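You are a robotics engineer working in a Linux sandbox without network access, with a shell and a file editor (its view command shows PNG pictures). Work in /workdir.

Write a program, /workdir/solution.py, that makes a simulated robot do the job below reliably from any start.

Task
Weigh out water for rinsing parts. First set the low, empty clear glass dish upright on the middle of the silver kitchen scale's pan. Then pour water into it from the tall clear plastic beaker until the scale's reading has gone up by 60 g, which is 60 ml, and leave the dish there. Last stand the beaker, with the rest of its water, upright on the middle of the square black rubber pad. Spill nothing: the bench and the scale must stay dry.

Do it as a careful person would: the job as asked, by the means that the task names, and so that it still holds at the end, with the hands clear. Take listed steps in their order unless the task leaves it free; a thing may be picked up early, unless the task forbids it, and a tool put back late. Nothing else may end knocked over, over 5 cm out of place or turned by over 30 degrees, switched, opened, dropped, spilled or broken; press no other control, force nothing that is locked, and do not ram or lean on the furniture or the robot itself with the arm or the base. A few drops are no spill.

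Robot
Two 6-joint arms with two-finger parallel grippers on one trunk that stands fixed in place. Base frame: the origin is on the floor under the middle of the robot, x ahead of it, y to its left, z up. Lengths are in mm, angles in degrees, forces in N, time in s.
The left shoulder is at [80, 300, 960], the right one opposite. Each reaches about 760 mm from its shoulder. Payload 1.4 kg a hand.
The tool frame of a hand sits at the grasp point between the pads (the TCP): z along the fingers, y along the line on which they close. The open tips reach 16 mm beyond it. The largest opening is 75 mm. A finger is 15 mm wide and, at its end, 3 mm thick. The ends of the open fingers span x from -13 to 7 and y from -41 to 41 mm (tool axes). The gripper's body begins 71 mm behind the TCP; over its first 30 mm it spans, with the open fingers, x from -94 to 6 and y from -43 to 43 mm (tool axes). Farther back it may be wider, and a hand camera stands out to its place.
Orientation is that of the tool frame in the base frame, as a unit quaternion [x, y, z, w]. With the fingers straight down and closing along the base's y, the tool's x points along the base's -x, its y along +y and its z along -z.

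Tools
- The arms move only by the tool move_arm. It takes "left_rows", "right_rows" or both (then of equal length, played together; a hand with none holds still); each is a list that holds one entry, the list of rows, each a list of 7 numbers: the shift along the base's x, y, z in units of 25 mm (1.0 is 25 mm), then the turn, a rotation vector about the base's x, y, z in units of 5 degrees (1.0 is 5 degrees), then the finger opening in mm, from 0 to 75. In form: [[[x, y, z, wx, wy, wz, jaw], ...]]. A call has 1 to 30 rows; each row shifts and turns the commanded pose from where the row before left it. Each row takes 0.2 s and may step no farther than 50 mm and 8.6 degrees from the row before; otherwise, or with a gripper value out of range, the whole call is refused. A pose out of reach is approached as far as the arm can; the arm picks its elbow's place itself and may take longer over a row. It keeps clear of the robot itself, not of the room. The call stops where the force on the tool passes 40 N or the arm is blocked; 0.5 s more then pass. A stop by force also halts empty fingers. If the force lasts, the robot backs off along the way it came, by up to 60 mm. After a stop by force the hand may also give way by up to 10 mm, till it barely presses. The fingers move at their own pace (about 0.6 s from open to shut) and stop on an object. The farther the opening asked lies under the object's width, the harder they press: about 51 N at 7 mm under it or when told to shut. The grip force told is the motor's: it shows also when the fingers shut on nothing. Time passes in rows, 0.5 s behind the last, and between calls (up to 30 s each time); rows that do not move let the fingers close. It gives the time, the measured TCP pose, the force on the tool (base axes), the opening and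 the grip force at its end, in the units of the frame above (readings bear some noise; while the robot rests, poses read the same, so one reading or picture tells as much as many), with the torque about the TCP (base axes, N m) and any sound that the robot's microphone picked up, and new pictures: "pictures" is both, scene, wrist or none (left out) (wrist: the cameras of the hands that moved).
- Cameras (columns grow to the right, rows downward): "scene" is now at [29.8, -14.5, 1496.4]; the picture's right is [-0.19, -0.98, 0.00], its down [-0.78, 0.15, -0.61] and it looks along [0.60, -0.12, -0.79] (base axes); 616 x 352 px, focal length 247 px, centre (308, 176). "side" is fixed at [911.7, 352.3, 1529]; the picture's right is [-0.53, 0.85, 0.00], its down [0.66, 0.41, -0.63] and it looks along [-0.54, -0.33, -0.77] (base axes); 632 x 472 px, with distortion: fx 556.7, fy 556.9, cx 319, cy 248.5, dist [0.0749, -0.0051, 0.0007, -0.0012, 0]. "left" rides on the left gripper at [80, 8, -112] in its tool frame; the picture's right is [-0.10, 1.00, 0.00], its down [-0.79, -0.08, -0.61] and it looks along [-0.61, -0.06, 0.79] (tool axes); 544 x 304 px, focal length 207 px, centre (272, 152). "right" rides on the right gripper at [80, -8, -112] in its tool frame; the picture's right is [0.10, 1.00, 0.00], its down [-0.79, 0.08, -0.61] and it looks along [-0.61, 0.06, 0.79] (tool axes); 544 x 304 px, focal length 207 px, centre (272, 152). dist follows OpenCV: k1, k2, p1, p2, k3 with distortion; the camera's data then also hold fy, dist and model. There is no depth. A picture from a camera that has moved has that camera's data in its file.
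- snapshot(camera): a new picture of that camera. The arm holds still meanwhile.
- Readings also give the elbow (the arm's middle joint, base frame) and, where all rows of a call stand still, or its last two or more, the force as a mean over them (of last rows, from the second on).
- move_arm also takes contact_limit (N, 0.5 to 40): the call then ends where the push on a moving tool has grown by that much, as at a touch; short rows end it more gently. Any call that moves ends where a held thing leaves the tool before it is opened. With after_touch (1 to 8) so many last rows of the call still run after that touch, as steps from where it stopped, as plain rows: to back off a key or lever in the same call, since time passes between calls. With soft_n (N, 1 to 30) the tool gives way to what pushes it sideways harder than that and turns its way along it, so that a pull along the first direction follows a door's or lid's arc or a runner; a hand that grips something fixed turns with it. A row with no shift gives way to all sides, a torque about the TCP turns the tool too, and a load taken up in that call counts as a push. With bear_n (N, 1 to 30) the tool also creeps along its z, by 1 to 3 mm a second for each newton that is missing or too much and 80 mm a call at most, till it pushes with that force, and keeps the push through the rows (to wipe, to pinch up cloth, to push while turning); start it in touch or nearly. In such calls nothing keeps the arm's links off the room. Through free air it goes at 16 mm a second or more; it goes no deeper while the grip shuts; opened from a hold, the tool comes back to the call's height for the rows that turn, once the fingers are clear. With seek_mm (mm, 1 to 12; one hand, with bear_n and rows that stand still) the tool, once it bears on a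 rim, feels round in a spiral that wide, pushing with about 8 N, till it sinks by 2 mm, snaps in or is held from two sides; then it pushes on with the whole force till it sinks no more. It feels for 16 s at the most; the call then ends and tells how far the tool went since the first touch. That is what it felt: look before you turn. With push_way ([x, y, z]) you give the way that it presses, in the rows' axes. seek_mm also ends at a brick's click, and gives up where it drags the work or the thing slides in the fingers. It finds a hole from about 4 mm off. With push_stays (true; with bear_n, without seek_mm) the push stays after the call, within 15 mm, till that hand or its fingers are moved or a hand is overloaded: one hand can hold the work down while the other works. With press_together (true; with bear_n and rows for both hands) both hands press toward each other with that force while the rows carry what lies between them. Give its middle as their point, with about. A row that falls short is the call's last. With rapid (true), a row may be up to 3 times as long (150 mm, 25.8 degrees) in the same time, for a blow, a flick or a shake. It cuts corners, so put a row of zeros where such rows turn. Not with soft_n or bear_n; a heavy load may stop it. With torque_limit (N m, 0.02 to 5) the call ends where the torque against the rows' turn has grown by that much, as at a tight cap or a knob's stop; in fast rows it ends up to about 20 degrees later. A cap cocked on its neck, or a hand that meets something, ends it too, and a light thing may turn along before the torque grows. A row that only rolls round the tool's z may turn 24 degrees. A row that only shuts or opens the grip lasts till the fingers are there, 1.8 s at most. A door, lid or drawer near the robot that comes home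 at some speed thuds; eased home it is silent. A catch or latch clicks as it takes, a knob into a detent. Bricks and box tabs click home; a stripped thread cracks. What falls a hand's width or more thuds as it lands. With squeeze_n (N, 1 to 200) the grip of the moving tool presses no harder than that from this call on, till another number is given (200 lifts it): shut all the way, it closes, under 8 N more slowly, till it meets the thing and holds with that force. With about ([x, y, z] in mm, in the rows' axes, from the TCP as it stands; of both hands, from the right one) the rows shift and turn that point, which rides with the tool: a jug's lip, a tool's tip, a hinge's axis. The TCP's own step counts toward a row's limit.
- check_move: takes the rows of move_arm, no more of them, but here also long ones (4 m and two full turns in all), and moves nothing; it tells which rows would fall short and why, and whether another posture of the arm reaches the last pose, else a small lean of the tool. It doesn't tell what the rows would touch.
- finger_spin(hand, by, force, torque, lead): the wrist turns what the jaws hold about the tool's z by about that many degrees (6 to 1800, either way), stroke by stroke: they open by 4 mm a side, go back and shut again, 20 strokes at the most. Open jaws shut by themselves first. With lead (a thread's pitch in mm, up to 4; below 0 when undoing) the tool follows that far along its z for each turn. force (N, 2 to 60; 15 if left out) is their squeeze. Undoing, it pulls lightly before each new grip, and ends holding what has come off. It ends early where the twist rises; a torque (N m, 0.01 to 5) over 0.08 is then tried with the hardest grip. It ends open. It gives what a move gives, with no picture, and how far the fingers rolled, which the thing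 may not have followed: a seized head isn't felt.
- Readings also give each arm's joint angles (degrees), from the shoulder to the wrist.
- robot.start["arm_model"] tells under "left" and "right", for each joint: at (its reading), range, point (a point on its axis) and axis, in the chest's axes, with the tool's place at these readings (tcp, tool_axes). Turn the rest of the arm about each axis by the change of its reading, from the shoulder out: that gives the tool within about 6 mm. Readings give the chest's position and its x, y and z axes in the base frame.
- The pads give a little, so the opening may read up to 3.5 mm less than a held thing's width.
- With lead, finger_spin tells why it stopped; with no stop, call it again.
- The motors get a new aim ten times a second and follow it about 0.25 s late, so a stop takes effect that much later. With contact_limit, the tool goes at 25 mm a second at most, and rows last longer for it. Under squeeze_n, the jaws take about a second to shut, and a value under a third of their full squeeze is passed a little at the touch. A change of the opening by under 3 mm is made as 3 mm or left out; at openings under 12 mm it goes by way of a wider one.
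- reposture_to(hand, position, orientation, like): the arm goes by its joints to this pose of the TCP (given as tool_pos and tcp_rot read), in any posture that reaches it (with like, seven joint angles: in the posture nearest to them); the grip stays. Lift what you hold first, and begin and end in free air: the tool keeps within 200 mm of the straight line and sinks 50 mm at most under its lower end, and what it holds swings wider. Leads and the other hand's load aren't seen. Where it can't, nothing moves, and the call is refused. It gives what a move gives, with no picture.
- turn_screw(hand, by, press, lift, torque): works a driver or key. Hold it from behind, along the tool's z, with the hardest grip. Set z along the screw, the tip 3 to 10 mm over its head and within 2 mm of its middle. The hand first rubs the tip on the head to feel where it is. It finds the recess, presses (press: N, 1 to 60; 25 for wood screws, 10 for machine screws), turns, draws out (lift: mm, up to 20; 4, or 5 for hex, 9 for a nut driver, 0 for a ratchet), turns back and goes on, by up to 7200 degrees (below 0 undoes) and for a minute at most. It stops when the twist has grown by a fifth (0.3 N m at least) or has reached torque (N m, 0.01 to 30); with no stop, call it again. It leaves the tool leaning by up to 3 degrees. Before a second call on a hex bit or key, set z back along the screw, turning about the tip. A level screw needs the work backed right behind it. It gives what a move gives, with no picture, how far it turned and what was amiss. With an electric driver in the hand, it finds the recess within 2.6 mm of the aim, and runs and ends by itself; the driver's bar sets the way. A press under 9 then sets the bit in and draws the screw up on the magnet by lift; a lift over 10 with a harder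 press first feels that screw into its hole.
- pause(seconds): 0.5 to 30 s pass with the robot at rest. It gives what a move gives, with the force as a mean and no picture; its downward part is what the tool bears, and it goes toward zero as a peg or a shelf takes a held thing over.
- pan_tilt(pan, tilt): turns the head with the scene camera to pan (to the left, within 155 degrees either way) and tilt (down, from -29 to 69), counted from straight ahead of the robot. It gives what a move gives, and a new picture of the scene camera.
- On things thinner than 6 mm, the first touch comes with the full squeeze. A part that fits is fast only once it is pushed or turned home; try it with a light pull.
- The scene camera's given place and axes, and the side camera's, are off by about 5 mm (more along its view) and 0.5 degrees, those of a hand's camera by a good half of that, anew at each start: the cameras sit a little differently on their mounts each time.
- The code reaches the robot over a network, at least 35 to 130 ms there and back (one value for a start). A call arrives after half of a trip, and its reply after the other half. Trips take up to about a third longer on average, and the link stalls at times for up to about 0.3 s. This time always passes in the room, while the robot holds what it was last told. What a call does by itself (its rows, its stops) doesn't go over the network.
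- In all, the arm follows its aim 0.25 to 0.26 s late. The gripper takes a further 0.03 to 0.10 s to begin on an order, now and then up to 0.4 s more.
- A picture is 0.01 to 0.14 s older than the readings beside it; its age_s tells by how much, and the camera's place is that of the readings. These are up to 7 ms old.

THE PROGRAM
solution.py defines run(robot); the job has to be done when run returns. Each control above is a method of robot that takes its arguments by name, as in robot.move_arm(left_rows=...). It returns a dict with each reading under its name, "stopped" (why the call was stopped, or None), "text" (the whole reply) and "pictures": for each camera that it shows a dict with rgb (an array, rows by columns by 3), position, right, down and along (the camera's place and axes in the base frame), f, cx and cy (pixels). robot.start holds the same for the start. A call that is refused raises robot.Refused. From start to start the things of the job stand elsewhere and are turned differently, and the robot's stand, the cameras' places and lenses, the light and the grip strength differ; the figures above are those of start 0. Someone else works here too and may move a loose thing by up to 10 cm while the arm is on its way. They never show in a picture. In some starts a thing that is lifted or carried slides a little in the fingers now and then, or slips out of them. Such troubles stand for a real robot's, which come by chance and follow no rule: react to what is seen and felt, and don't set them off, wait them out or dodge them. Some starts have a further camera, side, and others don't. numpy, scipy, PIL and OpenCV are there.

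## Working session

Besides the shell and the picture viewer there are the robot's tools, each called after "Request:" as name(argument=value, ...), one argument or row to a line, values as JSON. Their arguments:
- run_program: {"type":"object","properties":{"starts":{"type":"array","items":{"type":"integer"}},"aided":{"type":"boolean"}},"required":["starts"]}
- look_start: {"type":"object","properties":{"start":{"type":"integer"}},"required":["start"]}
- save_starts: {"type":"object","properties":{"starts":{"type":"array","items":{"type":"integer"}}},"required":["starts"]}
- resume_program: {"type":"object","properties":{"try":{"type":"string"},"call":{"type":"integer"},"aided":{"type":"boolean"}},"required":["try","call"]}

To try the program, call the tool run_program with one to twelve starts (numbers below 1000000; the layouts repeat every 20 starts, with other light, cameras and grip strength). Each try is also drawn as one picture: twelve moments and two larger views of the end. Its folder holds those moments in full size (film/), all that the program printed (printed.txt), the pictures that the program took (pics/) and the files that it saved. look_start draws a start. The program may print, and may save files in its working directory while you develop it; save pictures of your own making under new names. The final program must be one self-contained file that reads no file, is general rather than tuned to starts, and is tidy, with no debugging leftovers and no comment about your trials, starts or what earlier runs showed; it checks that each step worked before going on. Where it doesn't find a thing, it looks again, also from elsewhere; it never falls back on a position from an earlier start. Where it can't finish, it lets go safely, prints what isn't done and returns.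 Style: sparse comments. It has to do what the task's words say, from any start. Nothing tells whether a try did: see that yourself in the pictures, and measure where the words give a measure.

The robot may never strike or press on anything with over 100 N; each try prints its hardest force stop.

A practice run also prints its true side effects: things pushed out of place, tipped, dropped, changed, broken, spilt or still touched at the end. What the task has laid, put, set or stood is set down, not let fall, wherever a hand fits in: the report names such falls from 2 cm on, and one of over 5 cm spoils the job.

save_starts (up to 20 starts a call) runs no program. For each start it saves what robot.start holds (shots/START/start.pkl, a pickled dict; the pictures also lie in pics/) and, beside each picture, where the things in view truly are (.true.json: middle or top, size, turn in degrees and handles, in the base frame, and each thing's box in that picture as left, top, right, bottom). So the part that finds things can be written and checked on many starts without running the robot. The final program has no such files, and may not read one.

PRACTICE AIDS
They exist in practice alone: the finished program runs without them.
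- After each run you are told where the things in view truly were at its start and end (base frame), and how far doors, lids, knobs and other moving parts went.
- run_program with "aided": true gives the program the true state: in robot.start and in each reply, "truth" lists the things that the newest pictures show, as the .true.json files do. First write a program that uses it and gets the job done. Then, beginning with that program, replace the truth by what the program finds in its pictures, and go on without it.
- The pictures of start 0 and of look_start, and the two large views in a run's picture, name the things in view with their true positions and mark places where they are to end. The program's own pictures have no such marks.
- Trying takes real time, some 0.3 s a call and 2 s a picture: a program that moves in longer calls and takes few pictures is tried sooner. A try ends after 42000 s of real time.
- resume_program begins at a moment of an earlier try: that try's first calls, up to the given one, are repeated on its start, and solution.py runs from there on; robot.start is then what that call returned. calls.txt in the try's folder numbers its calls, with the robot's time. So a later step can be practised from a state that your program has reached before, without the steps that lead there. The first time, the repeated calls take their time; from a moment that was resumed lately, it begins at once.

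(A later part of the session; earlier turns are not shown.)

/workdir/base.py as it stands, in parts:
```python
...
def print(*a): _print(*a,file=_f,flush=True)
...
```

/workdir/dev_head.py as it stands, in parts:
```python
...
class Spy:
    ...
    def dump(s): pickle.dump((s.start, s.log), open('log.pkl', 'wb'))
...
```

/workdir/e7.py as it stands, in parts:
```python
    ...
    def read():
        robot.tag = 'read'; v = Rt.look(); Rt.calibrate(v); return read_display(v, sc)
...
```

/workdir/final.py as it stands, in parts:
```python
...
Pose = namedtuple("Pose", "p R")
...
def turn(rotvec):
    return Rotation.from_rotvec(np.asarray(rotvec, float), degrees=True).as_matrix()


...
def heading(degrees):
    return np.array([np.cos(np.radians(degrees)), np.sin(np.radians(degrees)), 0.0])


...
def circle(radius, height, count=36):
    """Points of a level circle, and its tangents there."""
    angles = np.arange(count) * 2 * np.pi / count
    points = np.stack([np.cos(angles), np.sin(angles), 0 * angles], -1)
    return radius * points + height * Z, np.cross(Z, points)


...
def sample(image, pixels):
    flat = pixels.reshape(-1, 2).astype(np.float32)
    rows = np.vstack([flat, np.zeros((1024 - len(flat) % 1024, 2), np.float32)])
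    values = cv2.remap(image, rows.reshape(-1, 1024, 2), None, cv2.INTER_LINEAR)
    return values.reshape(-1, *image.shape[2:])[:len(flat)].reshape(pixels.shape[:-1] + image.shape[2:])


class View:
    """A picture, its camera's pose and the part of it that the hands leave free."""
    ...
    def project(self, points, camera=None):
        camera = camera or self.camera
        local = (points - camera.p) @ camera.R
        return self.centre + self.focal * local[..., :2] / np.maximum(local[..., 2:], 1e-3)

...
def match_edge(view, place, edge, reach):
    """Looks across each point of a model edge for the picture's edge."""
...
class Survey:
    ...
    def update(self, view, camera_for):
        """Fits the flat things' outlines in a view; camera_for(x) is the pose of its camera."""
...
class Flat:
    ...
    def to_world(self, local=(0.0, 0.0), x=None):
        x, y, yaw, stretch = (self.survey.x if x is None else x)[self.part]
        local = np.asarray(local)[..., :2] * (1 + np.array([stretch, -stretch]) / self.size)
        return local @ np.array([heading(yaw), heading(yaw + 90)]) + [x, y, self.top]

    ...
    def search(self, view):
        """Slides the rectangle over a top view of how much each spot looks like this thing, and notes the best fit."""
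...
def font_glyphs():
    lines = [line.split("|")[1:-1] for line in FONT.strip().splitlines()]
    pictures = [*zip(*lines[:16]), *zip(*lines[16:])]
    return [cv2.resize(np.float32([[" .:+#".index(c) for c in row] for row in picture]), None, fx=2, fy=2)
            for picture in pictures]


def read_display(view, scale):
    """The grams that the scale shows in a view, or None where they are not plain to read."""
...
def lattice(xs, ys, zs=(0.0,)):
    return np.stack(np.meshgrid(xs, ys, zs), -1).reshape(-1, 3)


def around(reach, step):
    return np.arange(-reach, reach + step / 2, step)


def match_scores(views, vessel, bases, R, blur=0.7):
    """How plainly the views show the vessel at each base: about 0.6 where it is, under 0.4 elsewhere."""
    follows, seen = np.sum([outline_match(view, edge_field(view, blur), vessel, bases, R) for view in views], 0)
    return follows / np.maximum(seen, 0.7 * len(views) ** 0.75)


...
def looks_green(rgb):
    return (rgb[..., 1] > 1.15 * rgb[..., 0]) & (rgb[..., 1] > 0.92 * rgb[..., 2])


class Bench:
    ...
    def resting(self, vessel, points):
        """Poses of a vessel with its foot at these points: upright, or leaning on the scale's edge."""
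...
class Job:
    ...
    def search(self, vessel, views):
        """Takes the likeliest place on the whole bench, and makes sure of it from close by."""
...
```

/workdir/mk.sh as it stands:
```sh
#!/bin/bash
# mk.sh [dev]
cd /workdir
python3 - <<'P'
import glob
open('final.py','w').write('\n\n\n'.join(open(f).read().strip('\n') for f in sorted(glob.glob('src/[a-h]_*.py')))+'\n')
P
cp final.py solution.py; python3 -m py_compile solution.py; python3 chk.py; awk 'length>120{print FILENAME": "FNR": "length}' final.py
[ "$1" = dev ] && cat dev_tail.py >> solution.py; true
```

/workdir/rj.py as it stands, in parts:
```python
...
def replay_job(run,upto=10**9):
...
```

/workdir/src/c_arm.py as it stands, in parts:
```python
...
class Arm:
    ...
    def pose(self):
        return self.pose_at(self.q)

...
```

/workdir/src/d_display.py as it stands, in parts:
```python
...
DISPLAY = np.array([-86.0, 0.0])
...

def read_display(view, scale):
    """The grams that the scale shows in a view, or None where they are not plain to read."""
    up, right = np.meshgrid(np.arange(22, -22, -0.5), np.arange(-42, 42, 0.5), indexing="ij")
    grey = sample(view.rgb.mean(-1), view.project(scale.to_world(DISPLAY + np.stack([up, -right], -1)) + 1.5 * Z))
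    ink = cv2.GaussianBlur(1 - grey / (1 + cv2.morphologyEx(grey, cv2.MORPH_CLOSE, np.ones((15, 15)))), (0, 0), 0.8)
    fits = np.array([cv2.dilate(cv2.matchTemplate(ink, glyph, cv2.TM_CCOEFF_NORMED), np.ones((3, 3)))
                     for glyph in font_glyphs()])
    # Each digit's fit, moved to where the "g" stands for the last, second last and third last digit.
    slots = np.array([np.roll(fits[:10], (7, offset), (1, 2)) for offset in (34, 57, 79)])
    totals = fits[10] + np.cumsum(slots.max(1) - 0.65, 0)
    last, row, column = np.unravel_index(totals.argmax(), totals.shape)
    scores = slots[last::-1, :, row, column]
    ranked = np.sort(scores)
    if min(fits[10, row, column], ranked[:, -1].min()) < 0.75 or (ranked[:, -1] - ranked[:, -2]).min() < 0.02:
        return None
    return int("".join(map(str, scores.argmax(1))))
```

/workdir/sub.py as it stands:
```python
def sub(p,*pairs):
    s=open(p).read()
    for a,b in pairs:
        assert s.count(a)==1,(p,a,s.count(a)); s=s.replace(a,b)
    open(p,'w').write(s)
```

```bash
cd /workdir && cat rj.py; cat chk.py | head -30
```

```text
# replays a run's own solution.py on its logged replies; returns (namespace, job) at the end or at call `upto`
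import pickle,os,sys,numpy as np
class Stop(BaseException): pass
def replay_job(run,upto=10**9):
    st,log=pickle.load(open(run+'/log.pkl','rb')); ns={}
    exec(open(run+'/solution.py').read().replace('open("dbg.txt", "w")','open("/dev/null","w")'),ns)
    class R:
        start=st; Refused=type('Refused',(Exception,),{}); n=0
        def __getattr__(s,name):
            def call(**kw):
                if s.n>=min(upto,len(log)): raise Stop
                s.n+=1; assert log[s.n-1][1]==name,(s.n,name,log[s.n-1][1]); return log[s.n-1][3]
            return call
    job=ns['Job'](ns['Spy'](R()))
    try: job.work()
    except (Stop,ns['GiveUp']) as e: print('ended',repr(e))
    return ns,job
import ast,builtins,sys,re
src=open('solution.py').read(); t=ast.parse(src)
defined=set(dir(builtins)); used=set(); attrs=set(); setattrs=set()
for n in ast.walk(t):
    if isinstance(n,(ast.FunctionDef,ast.ClassDef)): defined.add(n.name); setattrs.add(n.name)
    elif isinstance(n,ast.arg): defined.add(n.arg)
    elif isinstance(n,ast.alias): defined.add((n.asname or n.name).split('.')[0])
    elif isinstance(n,ast.ExceptHandler) and n.name: defined.add(n.name)
    elif isinstance(n,ast.Name): (used if isinstance(n.ctx,ast.Load) else defined).add(n.id); setattrs.add(n.id) if isinstance(n.ctx,ast.Store) else 0
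    elif isinstance(n,ast.Attribute):
        if isinstance(n.ctx,ast.Store): setattrs.add(n.attr)
        elif isinstance(n.value,ast.Name) and n.value.id in('self','arm','bench','job','flat','view') : attrs.add(n.attr)
print('undefined',used-defined,'attrs',attrs-setattrs)
allattr={n.attr for n in ast.walk(t) if isinstance(n,ast.Attribute) and isinstance(n.ctx,ast.Load)}
print('unused',[n.name for n in ast.walk(t) if isinstance(n,(ast.FunctionDef,ast.ClassDef)) and n.name not in used|allattr and not n.name.startswith('__') and n.name!='run'],[x for x in defined-set(dir(builtins))-used-allattr if x.isupper()])
```

```bash
cd /workdir && python3 - <<'P'
from sub import sub
sub('rj.py',("def replay_job(run,upto=10**9):","def replay_job(run,upto=10**9,patch=None):"),("    class R:","    if patch: patch(ns)\n    class R:"))
P
cat > rc.py <<'P'
# cache every look of a run: (call, tag, view, survey state, at, truth)
import sys,pickle,copy,numpy as np,rj
for run in sys.argv[1:]:
    out=[]
    def patch(ns):
        look=ns['Arm'].look; fe=ns['fit_edges']; info={}
        def fit(view,placer,edges,x,cov,reaches):
            r=fe(view,placer,edges,x,cov,reaches); info['fit']=(r[2],int(r[3]),round(float(r[0]@np.linalg.solve(cov,r[0])),1),np.round(x[-3:],1)); return r
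        ns['fit_edges']=fit
        def lk(arm):
            j=ns['_job']; x0,d0=j.survey.x.copy(),j.survey.doubt.copy()
            v=look(arm); n=len(j.robot.log)
            sh=[]
            for f in (j.bench.scale,j.bench.pad):
                p,_,_,seen=ns['match_edge'](v,lambda _,p:v.project(f.to_world(p)),f.edge,8); sh.append((len(p),int(seen)))
            out.append(dict(n=n,tag=j.robot.log[-1][0],side=arm.side,camera=tuple(v.camera),free=v.free>0,x=j.survey.x.copy(),x0=x0,d0=d0,q=arm.q.copy(),opening=arm.opening,at={k.name:b.copy() for k,b in j.at.items()},truth=copy.deepcopy(j.robot.truth),fit=info['fit'],shares=sh,pan=j.bench.pan,pose=tuple(arm.pose)))
            return v
        ns['Arm'].look=lk
    rj.replay_job(run,patch=patch)
    pickle.dump(out,open('cache/looks_'+run.split('/')[1]+'.pkl','wb'))
P
(python3 rc.py runs/020_start12[0,3,4,5] > /tmp/rc1.txt 2>&1 & python3 rc.py runs/020_start12[1,2,6,7,8,9] > /tmp/rc2.txt 2>&1; wait); cat /tmp/rc1.txt /tmp/rc2.txt; python3 - <<'P'
import pickle,glob
for f in sorted(glob.glob('/workdir/cache/looks_020*')):
    for L in pickle.load(open(f,'rb')):
        bad=[s for s in L['shares'] if s[1]>=25 and s[0]<0.8*s[1]]; g,s,m,_=L['fit']
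        rej=not(g>=max(25,.5*s) and m<60)
        if (bad and 'check' not in L['tag'] and 'reading' not in L['tag']) or (rej and s>40): print(f[-12:-4],L['n'],L['tag'],L['side'],L['fit'],L['shares'],'REJ'*rej)
P
```

```text
Looking again, since the left arm stopped: stopped in row 5 (left hand): the held thing left the tool; the commanded pose is now the measured one.
Looking again, since the scale's reading has dropped.
Looking again, since the scale or the pad has moved.
Looking again, since the scale's reading has dropped.
Looking again, since the scale or the pad has moved.
Looking again, since the scale's reading has dropped.
Looking again, since the scale's reading has dropped.
Looking again, since the scale or the pad has moved.
Looking again, since the scale or the pad has moved.
ended GiveUp('too many things went wrong')
Looking again, since the left arm stopped: stopped in row 3 (left hand): the held thing left the tool; the commanded pose is now the measured one.
start120 195 survey_bench search left (110, 132, 2.3, array([0., 0., 0.])) [(59, 59), (21, 33)] 
start120 268 survey_bench search left (114, 134, 0.8, array([0., 0., 0.])) [(61, 61), (18, 33)] 
start120 390 survey_bench search left (116, 138, 0.2, array([0., 0., 0.])) [(63, 63), (22, 35)] 
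start120 490 survey_bench search left (116, 135, 0.2, array([0., 0., 0.])) [(61, 61), (19, 34)] 
start122 62 check_hold right (31, 66, 2.0, array([0., 0., 0.])) [(57, 66), (0, 0)] REJ
start122 68 check_hold right (31, 78, 2.2, array([0., 0., 0.])) [(62, 72), (6, 6)] REJ
start122 85 take left (54, 66, 0.4, array([0., 0., 0.])) [(36, 46), (20, 20)] 
start123 32 take left (31, 41, 1.7, array([0., 0., 0.])) [(32, 41), (0, 0)] 
start125 32 take left (20, 38, 1.7, array([0., 0., 0.])) [(28, 38), (0, 0)] REJ
start125 41 check_hold left (24, 46, 1.0, array([0., 0., 0.])) [(28, 45), (0, 0)] REJ
start125 46 check_hold left (18, 47, 4.5, array([0., 0., 0.])) [(47, 48), (0, 0)] REJ
```

```bash
cd /workdir && cat > lk.py <<'P'
# iterate over cached looks with the current sources
import pickle,glob,numpy as np,importlib,sys
sys.path.insert(0,'/workdir')
import final as F
def looks(pat='020*',want=lambda L:True):
    for f in sorted(glob.glob(f'/workdir/cache/looks_{pat}.pkl')):
        run=f.split('looks_')[1][:-4]; st,log=pickle.load(open(f'/workdir/runs/{run}/log.pkl','rb'))
        class R: start=st
        job=F.Job(R)
        for fl in (job.bench.scale,job.bench.pad): fl.found=True
        for L in pickle.load(open(f,'rb')):
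            if not want(L): continue
            v=F.View(log[L['n']-1][3]['pictures'][L['side']]); v.camera=F.Pose(*L['camera']); v.free=L['free'].astype(np.float32)
            job.survey.x=L['x'].copy(); L['run']=run; L['log']=log
            yield L,v,job
P
cat > c1.py <<'P'
from lk import *
rng=np.random.default_rng(0)
def metrics(flat,view):
    e=flat.edge; place=lambda _,p:view.project(flat.to_world(p))
    pts,_,_,seen=F.match_edge(view,place,e,8)
    if seen<25: return None
    vis=F.sample(view.free,place(0,e.points))>0.99
    matched=(e.points[:,None]==pts[None]).all(-1).any(1) if len(pts) else np.zeros(len(vis),bool)
    out=np.cross(e.tangents,F.Z)
    ins=F.sample(view.rgb,place(0,e.points-10*out)); o=F.sample(view.rgb,place(0,e.points+10*out))
    g=F.looks_green(ins+5); l=flat.likeness(o+10)
    return 1-len(pts)/seen, ((g|l)&vis&~matched).sum()/seen, (g&vis).sum()/seen, ((g|l)&vis).sum()/seen
res={}
for L,v,job in looks(want=lambda L:'reading' not in L['tag']):
    kind='held' if 'check' in L['tag'] else 'free'
    for name in('scale','pad'):
        flat=getattr(job.bench,name); m=metrics(flat,v)
        if m: res.setdefault((name,kind,0),[]).append(m)
        for d in(25,60):
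            x=job.survey.x.copy(); job.survey.x[flat.part][:2]+=d*F.heading(rng.uniform(0,360))[:2]
            m=metrics(flat,v); job.survey.x=x
            if m: res.setdefault((name,kind,d),[]).append(m)
np.set_printoptions(precision=2,suppress=True)
for k in sorted(res):
    a=np.array(res[k]); print(k,len(a),*[np.percentile(a[:,i],[100,99,95] if k[2]==0 else [5,20,50]) for i in range(4)])
P
./mk.sh dev; time python3 c1.py
```

```text
undefined set() attrs set()
unused [] []
('pad', 'free', 0) 144 [0.45 0.41 0.06] [0.42 0.37 0.06] [0.29 0.22 0.1 ] [0.55 0.51 0.43]
('pad', 'free', 25) 140 [0.14 0.27 0.38] [0.07 0.22 0.34] [0.03 0.21 0.37] [0.4  0.54 0.65]
('pad', 'free', 60) 142 [0.35 0.45 0.64] [0.2  0.35 0.54] [0.12 0.31 0.48] [0.48 0.64 0.8 ]
('pad', 'held', 0) 110 [0.44 0.44 0.39] [0.12 0.04 0.02] [0.41 0.38 0.36] [0.41 0.38 0.36]
('pad', 'held', 25) 105 [0.09 0.21 0.34] [0.   0.09 0.23] [0.   0.08 0.39] [0.2  0.38 0.58]
('pad', 'held', 60) 92 [0.23 0.44 0.58] [0.07 0.25 0.43] [0.   0.15 0.45] [0.33 0.53 0.68]
('scale', 'free', 0) 220 [0.26 0.2  0.03] [0.26 0.2  0.03] [0.52 0.48 0.42] [1.   0.9  0.71]
('scale', 'free', 25) 212 [0.02 0.09 0.31] [0.01 0.08 0.29] [0.1  0.32 0.48] [0.51 0.66 0.93]
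('scale', 'free', 60) 206 [0.18 0.31 0.43] [0.16 0.29 0.42] [0.27 0.41 0.57] [0.67 0.83 0.96]
('scale', 'held', 0) 196 [0.41 0.38 0.28] [0.41 0.38 0.28] [0.53 0.48 0.44] [1.   0.91 0.83]
('scale', 'held', 25) 196 [0.05 0.18 0.35] [0.02 0.15 0.33] [0.   0.24 0.4 ] [0.5  0.77 0.91]
('scale', 'held', 60) 192 [0.23 0.38 0.53] [0.18 0.34 0.5 ] [0.14 0.33 0.46] [0.71 0.85 0.95]
real	0m2.615s
user	0m2.575s
sys	0m0.208s
```

```bash
cd /workdir && cat > c2.py <<'P'
from lk import *
import cv2
for L,v,job in looks('020_start120',lambda L:L['n']==195):
    flat=job.bench.pad; e=flat.edge; place=lambda _,p:v.project(flat.to_world(p))
    pts,found,_,seen=F.match_edge(v,place,e,8)
    im=(np.clip(v.rgb/255,0,1)**0.5*255).astype(np.uint8)[...,::-1].copy(); im=cv2.resize(im,None,fx=4,fy=4)
    for p in place(0,e.points): cv2.circle(im,tuple((p*4+1.5).astype(int).clip(-9999,9999).tolist()),2,(0,0,255),-1)
    for p in found: cv2.circle(im,tuple((p*4+1.5).astype(int).tolist()),2,(0,255,255),-1)
    cv2.imwrite('v/a.png',im[:400,:900][::-1,::-1])
    out=np.cross(e.tangents,F.Z); vis=F.sample(v.free,place(0,e.points))>0.99
    for a,b in zip(F.sample(v.rgb,place(0,e.points-10*out))[vis][::2],F.sample(v.rgb,place(0,e.points+10*out))[vis][::2]): print(a.round(),b.round())
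P
python3 c2.py
```

```text
[13. 19. 21.] [24. 33. 34.]
[18. 22. 26.] [37. 38. 40.]
[40. 41. 46.] [41. 43. 45.]
[35. 37. 41.] [41. 42. 45.]
[34. 36. 39.] [40. 42. 46.]
[31. 32. 37.] [23. 26. 33.]
[23. 24. 32.] [26. 29. 36.]
[26. 27. 32.] [26. 29. 36.]
[32. 36. 41.] [40. 43. 51.]
[41. 46. 53.] [52. 56. 64.]
[39. 42. 50.] [255. 255. 255.]
[27. 28. 35.] [36. 37. 39.]
[35. 35. 39.] [29. 84. 62.]
[33. 35. 38.] [22. 86. 62.]
[23. 25. 31.] [38. 89. 68.]
[20. 20. 28.] [35. 90. 69.]
[22. 25. 30.] [37. 93. 70.]
```

View /workdir/v/a.png

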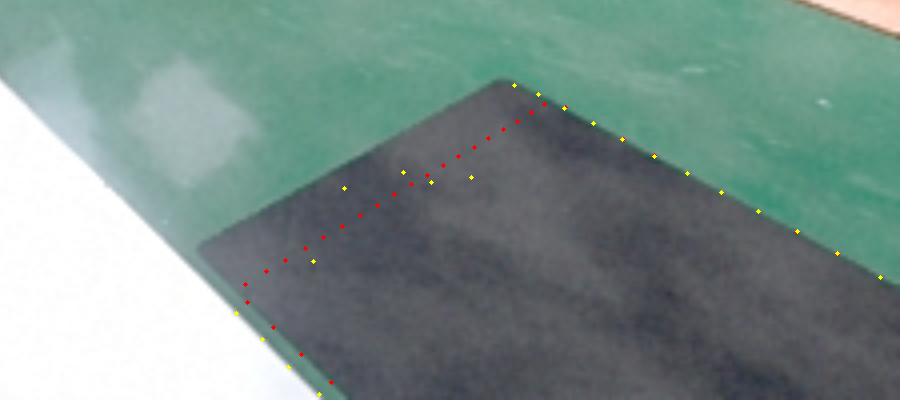

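```bash
cd /workdir && cat > c3.py <<'P'
from lk import *
np.set_printoptions(precision=1,suppress=True,linewidth=200)
for L,v,job in looks(sys.argv[1],lambda L:int(sys.argv[2])<=L['n']<=int(sys.argv[3]) and 'reading' not in L['tag']):
    b=job.bench; t=L['truth']
    print(L['n'],L['tag'][:18],L['side'],'pad',L['x'][b.pad.part],np.sqrt(np.diag(L['d0']))[b.pad.part],'scale',L['x'][b.scale.part],L['fit'][:3],L['shares'])
print(t['black rubber pad'])
P
python3 c3.py 020_start120 1 50; python3 c3.py 020_start120 176 212
```

```text
7 survey_bench left pad [ 502.8 -101.7    0.    -2.7] [4.7 4.7 1.3 1.7] scale [614.2  78.3  -0.2  -0. ] (253, 253, 14.5) [(77, 77), (74, 74)]
9 survey_bench left pad [ 503.4 -101.2   -0.1   -2.8] [3.7 4.  0.6 0.7] scale [615.2  78.5  -0.3  -0. ] (166, 167, 2.0) [(31, 31), (34, 34)]
12 survey_bench right pad [506.6 -99.2  -0.2  -3. ] [3.6 3.7 0.6 0.6] scale [618.1  80.3  -0.3  -0. ] (149, 165, 4.7) [(71, 71), (58, 58)]
14 survey_bench searc right pad [509.  -99.3  -0.1  -3.1] [3.4 3.4 0.5 0.5] scale [619.5  80.5  -0.1  -0. ] (182, 184, 7.7) [(62, 62), (72, 72)]
16 survey_bench searc right pad [511.3 -99.4   0.2  -3. ] [3.2 3.4 0.5 0.4] scale [620.6  80.9   0.1  -0. ] (107, 108, 10.2) [(87, 87), (21, 21)]
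19 take left pad [511.  -99.4   0.3  -3.1] [3.  3.2 0.5 0.4] scale [620.1  81.    0.2  -0. ] (167, 175, 2.0) [(39, 39), (34, 34)]
22 take left pad [510.9 -99.    0.2  -3.1] [2.9 3.2 0.4 0.4] scale [620.2  81.3   0.1  -0. ] (95, 106, 2.3) [(20, 20), (22, 22)]
25 take left pad [511.2 -99.3   0.2  -3.1] [2.8 3.1 0.4 0.4] scale [620.5  80.9   0.1  -0. ] (65, 66, 1.7) [(6, 6), (8, 8)]
29 take left pad [511.7 -99.4   0.1  -3.1] [2.7 3.1 0.4 0.4] scale [621.3  80.7  -0.   -0. ] (84, 94, 4.0) [(16, 16), (24, 24)]
31 take check_hold left pad [511.7 -99.3   0.1  -3.1] [2.7 3.  0.4 0.4] scale [621.4  80.6  -0.1  -0. ] (82, 90, 0.8) [(14, 14), (23, 23)]
33 check_hold left pad [511.8 -99.4   0.1  -3.1] [2.7 3.  0.4 0.4] scale [621.5  80.6  -0.1  -0. ] (72, 73, 1.1) [(8, 8), (12, 12)]
40 survey_bench left pad [ 503.8 -100.    -0.1   -0.3] [4.  3.9 1.4 1.8] scale [619.7  78.7  -0.2   0.1] (237, 253, 4.4) [(79, 79), (73, 73)]
42 survey_bench left pad [ 504.3 -100.6   -0.1   -0.5] [2.7 2.8 0.7 0.8] scale [619.7  78.5  -0.1   0.1] (151, 171, 3.6) [(34, 34), (35, 35)]
45 survey_bench right pad [ 505.1 -100.6   -0.2   -0.9] [2.6 2.7 0.6 0.7] scale [619.1  78.5  -0.1   0.1] (164, 164, 5.5) [(63, 63), (60, 60)]
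47 survey_bench searc right pad [ 505.7 -100.9   -0.3   -1. ] [2.5 2.7 0.5 0.5] scale [619.3  78.   -0.1   0.1] (181, 187, 2.9) [(65, 65), (73, 75)]
49 survey_bench searc right pad [ 506.5 -100.7   -0.2   -1. ] [2.5 2.6 0.4 0.4] scale [619.8  78.5  -0.    0.1] (84, 86, 8.2) [(84, 84), (2, 2)]
{'name': 'black rubber pad', 'centre': [510.0, -100.0, 760.0], 'size': [150.0, 156.0, 1.0], 'yaw': 180.0, 'tilt': 0, 'foot_top_z': [760.0, 761.0]}
176 check_hold left pad [510.4 -98.5   0.2  -0.8] [2.  2.5 0.3 0.3] scale [622.3  81.5   0.4   0.1] (28, 33, 3.4) [(33, 33), (0, 0)]
185 survey_bench left pad [ 495.4 -100.1   -0.1   -1.4] [3.9 3.6 1.6 2. ] scale [621.5  79.3  -0.1   0.1] (228, 251, 2.5) [(78, 78), (69, 71)]
187 survey_bench left pad [ 495.2 -100.1    0.    -1.8] [2.3 2.5 0.6 0.9] scale [621.3  79.7  -0.    0.1] (151, 169, 0.9) [(34, 34), (31, 33)]
190 survey_bench right pad [495.7 -99.6   0.1  -1.7] [2.1 2.3 0.5 0.7] scale [621.2  80.    0.    0. ] (167, 200, 2.3) [(94, 96), (58, 61)]
193 survey_bench searc left pad [495.4 -99.4   0.1  -1.7] [2.1 2.3 0.4 0.6] scale [620.7  80.2   0.    0. ] (46, 51, 5.0) [(51, 51), (0, 0)]
195 survey_bench searc left pad [495.3 -99.3   0.2  -1.7] [2.  2.3 0.4 0.6] scale [620.7  80.3   0.    0.1] (110, 132, 2.3) [(59, 59), (21, 33)]
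199 survey_bench left pad [505.  -98.8  -0.    0.1] [3.7 3.5 1.4 1.8] scale [620.4  80.1  -0.    0.1] (216, 250, 3.3) [(76, 76), (71, 72)]
201 survey_bench left pad [506.1 -99.7  -0.3   0.2] [2.3 2.4 0.7 0.9] scale [620.5  79.6   0.    0.1] (164, 169, 4.2) [(33, 33), (34, 34)]
204 survey_bench right pad [506.3 -99.7  -0.4  -0.2] [2.1 2.2 0.6 0.7] scale [619.4  79.5   0.    0.1] (192, 198, 4.3) [(94, 96), (61, 61)]
207 survey_bench searc left pad [506.3 -99.8  -0.4  -0.2] [1.9 2.2 0.4 0.5] scale [619.3  79.2  -0.1   0.1] (47, 51, 2.6) [(51, 51), (0, 0)]
209 survey_bench searc left pad [506.9 -99.6  -0.4  -0.1] [1.9 2.1 0.4 0.5] scale [619.6  79.5  -0.1   0.2] (136, 138, 3.3) [(61, 61), (37, 37)]
211 take left pad [506.9 -99.8  -0.4  -0.1] [1.9 2.1 0.4 0.5] scale [619.6  79.2  -0.1   0.2] (47, 52, 1.3) [(52, 52), (0, 0)]
{'name': 'black rubber pad', 'centre': [510.0, -100.0, 760.0], 'size': [150.0, 156.0, 1.0], 'yaw': 180.0, 'tilt': 0, 'foot_top_z': [760.0, 761.0]}
```

```bash
cd /workdir && cat > c4.py <<'P'
from lk import *
import cv2
np.set_printoptions(precision=1,suppress=True,linewidth=200)
run='020_start120'; st,log=pickle.load(open(f'runs/{run}/log.pkl','rb'))
C=pickle.load(open(f'cache/looks_{run}.pkl','rb'))
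class R: start=st
ims=[]
for i,(t,n,k,r) in enumerate(log):
    if n!='pan_tilt': continue
    job=F.Job(R); prev=[L for L in C if L['n']<i+1]; nxt=[L for L in C if L['n']>i+1][0]
    if prev: job.survey.x=prev[-1]['x'].copy(); job.survey.doubt=prev[-1]['d0'].copy()
    b=job.bench; view=F.View(r['pictures']['scene'],True); b.scale.search(view); b.pad.search(view); b.mat.search(view)
    s0=job.survey.x[b.pad.part].copy(),job.survey.x[b.scale.part].copy()
    camera,head=view.camera,job.head
    job.survey.update(view,lambda x:F.Pose(camera.p+x[head][:3],F.turn(x[head][3:])@camera.R))
    print(i+1,*s0,'->',job.survey.x[b.pad.part],job.survey.x[b.scale.part],'head',job.survey.x[head],'next',nxt['x'][b.pad.part])
    if i+1 in(5,183) or len(ims)<0:
        im=cv2.resize((np.clip(view.rgb/255,0,1)**0.6*255).astype(np.uint8)[...,::-1].copy(),None,fx=7,fy=7,interpolation=cv2.INTER_CUBIC)
        P=view.project(b.pad.to_world(b.pad.edge.points))
        for p in P: cv2.circle(im,tuple((p*7+3).astype(int).tolist()),2,(0,0,255),-1)
        c=(P.mean(0)*7).astype(int); ims.append(im[c[1]-200:c[1]+220,c[0]-270:c[0]+270])
cv2.imwrite('v/a.png',np.hstack(ims))
P
python3 c4.py
```

```text
5 [ 492. -104.    0.    0.] [612.  76.   0.   0.] -> [ 496.4 -103.7   -0.1    0.1] [608.   74.2  -0.2   0. ] head [-0.1  0.  -0.9  0.   0.1 -0. ] next [ 502.8 -101.7    0.    -2.7]
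38 [ 496. -104.    5.    0.] [608.  72.   0.   0.] -> [ 500.9 -102.     0.8    0.1] [613.2  76.3  -0.2   0. ] head [ 5.   1.3  1.2  0.2 -0.1 -0.1] next [ 503.8 -100.    -0.1   -0.3]
183 [ 492. -104.    0.    0.] [612.  76.   0.   0.] -> [ 493.3 -100.7    0.4   -0.4] [617.   77.9  -0.2   0. ] head [ 7.4  1.4  0.9  0.3 -0.1  0. ] next [ 495.4 -100.1   -0.1   -1.4]
197 [ 496. -104.    5.    0.] [612.  76.   0.   0.] -> [ 502.8 -100.8    0.7    0. ] [615.6  77.5  -0.3   0. ] head [ 7.3  1.1  1.5  0.3 -0.  -0. ] next [505.  -98.8  -0.    0.1]
256 [ 492. -104.    0.    0.] [612.  72.   0.   0.] -> [ 493.3 -101.8    0.3   -0.1] [616.7  76.4  -0.4  -0. ] head [ 7.8  0.9  1.6  0.3 -0.  -0.1] next [ 494.7 -100.8   -0.    -1.4]
270 [ 496. -104.   -5.    0.] [612.  72.   0.   0.] -> [ 502.7 -102.1   -1.2    0.2] [615.7  75.8  -0.5  -0. ] head [ 7.6  0.8  2.   0.3  0.  -0.2] next [ 506.5 -100.7   -0.3   -0.5]
325 [ 496. -104.    5.    0.] [612.  72.   0.   0.] -> [ 502.4 -102.3    0.5    0.1] [615.5  75.6  -0.6   0. ] head [ 7.8  0.5  2.4  0.3  0.1 -0.2] next [ 506.1 -101.1   -0.2   -0.6]
378 [ 492. -104.    0.    0.] [612.  76.   0.   0.] -> [ 492.7 -102.3    0.2   -0.1] [616.3  75.8  -0.5  -0. ] head [ 8.1  0.5  2.7  0.3  0.1 -0.2] next [ 493.7 -101.9    0.    -1.4]
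392 [ 496. -104.    5.    0.] [612.  76.   0.   0.] -> [ 501.9 -102.2    0.5    0. ] [615.3  75.7  -0.5  -0. ] head [ 7.9  0.4  2.9  0.3  0.1 -0.3] next [ 505.5 -101.8   -0.2   -0.6]
478 [ 492. -104.    0.    0.] [612.  76.   0.   0.] -> [ 492.3 -102.4    0.2   -0.2] [615.9  75.6  -0.6  -0. ] head [ 8.1  0.4  3.4  0.4  0.1 -0.3] next [ 492.9 -102.4   -0.    -1.6]
```

View /workdir/v/a.png

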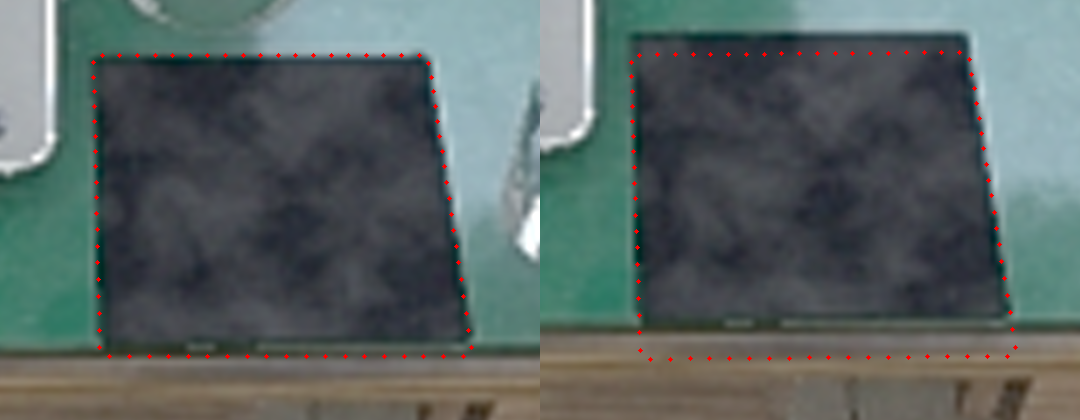

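```bash
cd /workdir && cat > c5.py <<'P'
from lk import *
rng=np.random.default_rng(0); np.set_printoptions(precision=2,suppress=True,linewidth=200)
res={}; prev=None; stage=0
for L,v,job in looks(want=lambda L:L['tag']=='take'):
    b=job.bench; t=L['truth']; pose=F.Pose(*L['pose'])
    vessel=F.DISH if L['opening']<50 else None
    names={'dish':'glass rinsing dish','beaker':'plastic water beaker'}
    d={k:np.linalg.norm(pose.p-L['at'][k]-50*F.Z) for k in names}
    if vessel is None:
        if pose.p[2]>F.SAFE_Z-12: continue
        vessel=F.BEAKER
    if pose.p[2]>F.SAFE_Z-12 and vessel is F.BEAKER: continue
    dist=d[vessel.name]; st=2 if dist<25 or (vessel is F.DISH and dist<50) else 1 if dist<(64 if vessel is F.BEAKER else 70) else 0
    exp=L['at'][vessel.name]
    def near(e):
        sh=F.lattice(*[F.around(14,2)]*2,F.around(6,1.5)); sh=sh[np.linalg.norm(sh[:,:2],axis=1)<15]
        bases,leans=b.resting(vessel,e+sh); return (F.match_scores([v],vessel,bases+sh*F.Z,leans)-0.002*sh[:,2]**2).max()
    s=near(exp); o=[near(exp+rng.uniform(35,100)*F.heading(rng.uniform(0,360))) for _ in range(4)]
    res.setdefault((vessel.name,st),[]).append((s,*o))
for k in sorted(res):
    a=np.array(res[k]); print(k,len(a),'there',np.percentile(a[:,0],[0,5,25,50]),'else',np.percentile(a[:,1:],[50,75,90,97,100]))
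P
time python3 c5.py
```

```text
('beaker', 0) 36 there [0.25 0.26 0.29 0.35] else [0.13 0.2  0.26 0.33 0.39]
('beaker', 1) 19 there [0.33 0.34 0.35 0.47] else [0.16 0.24 0.29 0.41 0.45]
('beaker', 2) 14 there [0.48 0.49 0.5  0.55] else [0.14 0.21 0.27 0.3  0.42]
('dish', 0) 27 there [0.   0.   0.   0.59] else [0.08 0.16 0.23 0.28 0.32]
('dish', 1) 14 there [0.56 0.57 0.61 0.64] else [0.13 0.19 0.25 0.29 0.4 ]
('dish', 2) 14 there [0.5  0.53 0.57 0.61] else [0.16 0.21 0.33 0.4  0.41]
real	0m20.262s
user	0m19.713s
sys	0m1.174s
```

```bash
cd /workdir && cat > c6.py <<'P'
from lk import *
import cv2
ims=[]
def ink_of(view,scale):
    up, right = np.meshgrid(np.arange(22, -22, -0.5), np.arange(-42, 42, 0.5), indexing="ij")
    grey = F.sample(view.rgb.mean(-1), view.project(scale.to_world(F.DISPLAY + np.stack([up, -right], -1)) + 1.5 * F.Z))
    return cv2.GaussianBlur(1 - grey / (1 + cv2.morphologyEx(grey, cv2.MORPH_CLOSE, np.ones((15, 15)))), (0, 0), 0.8)
if __name__=='__main__':
  for L,v,job in looks('020_start12[03]',lambda L:'reading' in L['tag']):
    if (L['run'][-1]=='0' and L['n'] in(110,123,136,160,235)) or (L['run'][-1]=='3' and len(ims)<6):
        ink=ink_of(v,job.bench.scale); print(L['n'],F.read_display(v,job.bench.scale))
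        fits=np.array([cv2.matchTemplate(ink,g,cv2.TM_CCOEFF_NORMED) for g in F.font_glyphs()])
        print([(i,round(float(fits[i].max()),2),np.unravel_index(fits[i].argmax(),fits[i].shape)) for i in(2,5,6,10)])
        ims.append(cv2.resize((255-np.clip(ink,0,1)*255).astype(np.uint8),None,fx=2,fy=2))
  cv2.imwrite('v/a.png',np.vstack([np.hstack(ims[:3]),np.hstack(ims[3:6])]))
P
python3 c6.py | sed 's/np.int64//g'; for r in runs/01[6-9]* runs/020*; do grep -A3 WEIGH $r/dbg.txt | grep -E '^dish [0-9]+ spot' | awk '{print $4}' | sort -n | head -1; done | sort -n | tr '\n' ' '
```

```text
110 None
[(2, 0.84, ((24), (74))), (5, 0.87, ((24), (50))), (6, 0.6, ((23), (50))), (10, 0.82, ((31), (112)))]
123 52
[(2, 0.85, ((24), (73))), (5, 0.9, ((24), (49))), (6, 0.61, ((23), (48))), (10, 0.84, ((32), (110)))]
136 52
[(2, 0.87, ((23), (74))), (5, 0.91, ((23), (50))), (6, 0.64, ((22), (49))), (10, 0.88, ((31), (111)))]
160 26
[(2, 0.86, ((23), (50))), (5, 0.81, ((24), (74))), (6, 0.87, ((23), (74))), (10, 0.87, ((31), (111)))]
235 26
[(2, 0.85, ((25), (50))), (5, 0.81, ((25), (74))), (6, 0.87, ((24), (74))), (10, 0.86, ((32), (111)))]
80 130
[(2, 0.73, ((24), (53))), (5, 0.62, ((25), (54))), (6, 0.8, ((24), (76))), (10, 0.96, ((31), (110)))]
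0.40 0.41 0.44 0.44 0.45 0.46 0.46 0.47 0.48 0.52 
```

View /workdir/v/a.png

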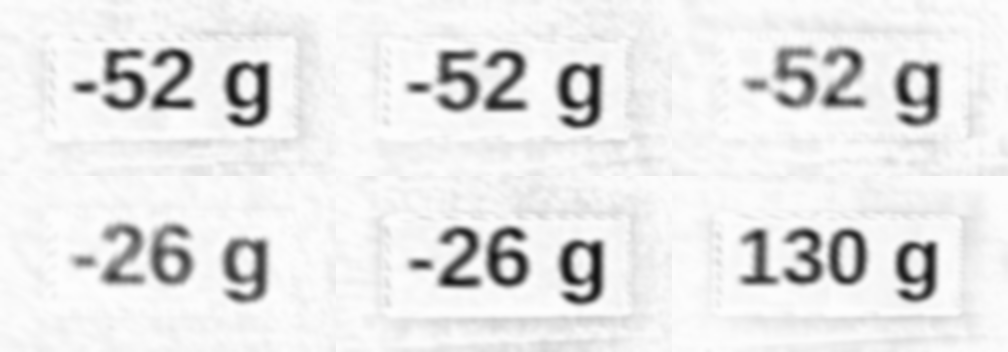

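```bash
cd /workdir && python3 - <<'P'
from sub import sub
src=open('src/d_display.py').read()
head=src[:src.index('def read_display')]
open('src/d_display.py','w').write(head+'''def read_text(view, scale, size):
    """How well text of this size fits the display, and its number, or None where that is not plain to read."""
    up, right = size * np.array(np.meshgrid(np.arange(22, -22, -0.5), np.arange(-42, 42, 0.5), indexing="ij"))
    grey = sample(view.rgb.mean(-1), view.project(scale.to_world(DISPLAY + np.stack([up, -right], -1)) + 1.5 * Z))
    ink = cv2.GaussianBlur(1 - grey / (1 + cv2.morphologyEx(grey, cv2.MORPH_CLOSE, np.ones((15, 15)))), (0, 0), 0.8)
    fits = np.array([cv2.dilate(cv2.matchTemplate(ink, glyph, cv2.TM_CCOEFF_NORMED), np.ones((3, 3)))
                     for glyph in font_glyphs()])
    # Each digit's fit, moved to where the "g" stands for the last, second last and third last digit.
    offsets = (34, 57, 79)
    slots = np.array([np.roll(fits[:10], (7, offset), (1, 2)) for offset in offsets])
    totals = fits[10] + np.cumsum(slots.max(1) - 0.65, 0)
    last, row, column = np.unravel_index(totals.argmax(), totals.shape)
    scores = slots[last::-1, :, row, column]
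    ranked = np.sort(scores)
    if min(fits[10, row, column], ranked[:, -1].min()) < 0.75 or (ranked[:, -1] - ranked[:, -2]).min() < 0.02:
        return totals.max(), None
    middle = np.roll(ink[row + 10:row + 14], offsets[last] - column, 1)
    minus = middle[:, -10:-3].mean() > 0.4 * middle[:, :22].max()
    return totals.max(), int("-" * bool(minus) + "".join(map(str, scores.argmax(1))))


def read_display(view, scale):
    """The grams that the scale shows in a view. Short numbers are shown larger."""
    return max((read_text(view, scale, size) for size in (1.0, 1.09, 1.18, 1.27)), key=lambda text: text[0])[1]
''')
P
./mk.sh dev; cat > c7.py <<'P'
from lk import *
from collections import Counter
seq={}
for L,v,job in looks(sys.argv[1],want=lambda L:'reading' in L['tag']):
    r=[F.read_text(v,job.bench.scale,s) for s in(1,1.09,1.18,1.27)]; k=max(range(4),key=lambda i:r[i][0])
    seq.setdefault(L['run'],[]).append(f"{r[k][1]}"+("'"*k))
for k,s in seq.items(): print(k,*s)
c=Counter()
for L,v,job in looks(sys.argv[1],want=lambda L:L['n']<30):
    r=[F.read_text(v,job.bench.scale,s) for s in(1,1.09,1.18,1.27,1.36,1.45)]; k=max(range(6),key=lambda i:r[i][0])
    c[(r[k][1],k if r[k][1] is not None else '')]+=1
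print(c)
P
python3 c7.py '020*'
```

```text
undefined set() attrs set()
unused [] []
020_start120 -52' -52' -52' -52' -52' -52' -52' -52' -52' -52' -52' -52' -52' -52' -26' -26' -26' -26' -26' -26' -26' -26'
020_start121 130 130 130 130 153 152 152 186 186 188 188 190 190 190 190
020_start122 130 130 130 130 155 155 182 182 186 186 191 191 191 191
020_start123 130 130 130 130 157 153 153 183 183 188 188 191 191 191 191
020_start124 130 130 130 130 152 148 148 181 181 186 186 190 190 190 190
020_start125 130 130 130 130 153 153 183 183 187 187 191 191 191 191
020_start126 130 130 130 130 154 154 182 182 187 187 191 191 191 191
020_start127 130 130 130 130 154 154 182 182 187 187 191 191 191 191
020_start128 130 130 130 130 155 155 181 181 187 187 191 191 191 191
020_start129 130 130 130 130 154 154 183 183 189 189 189 189
Counter({(None, ''): 49, (0, 1): 37})
```

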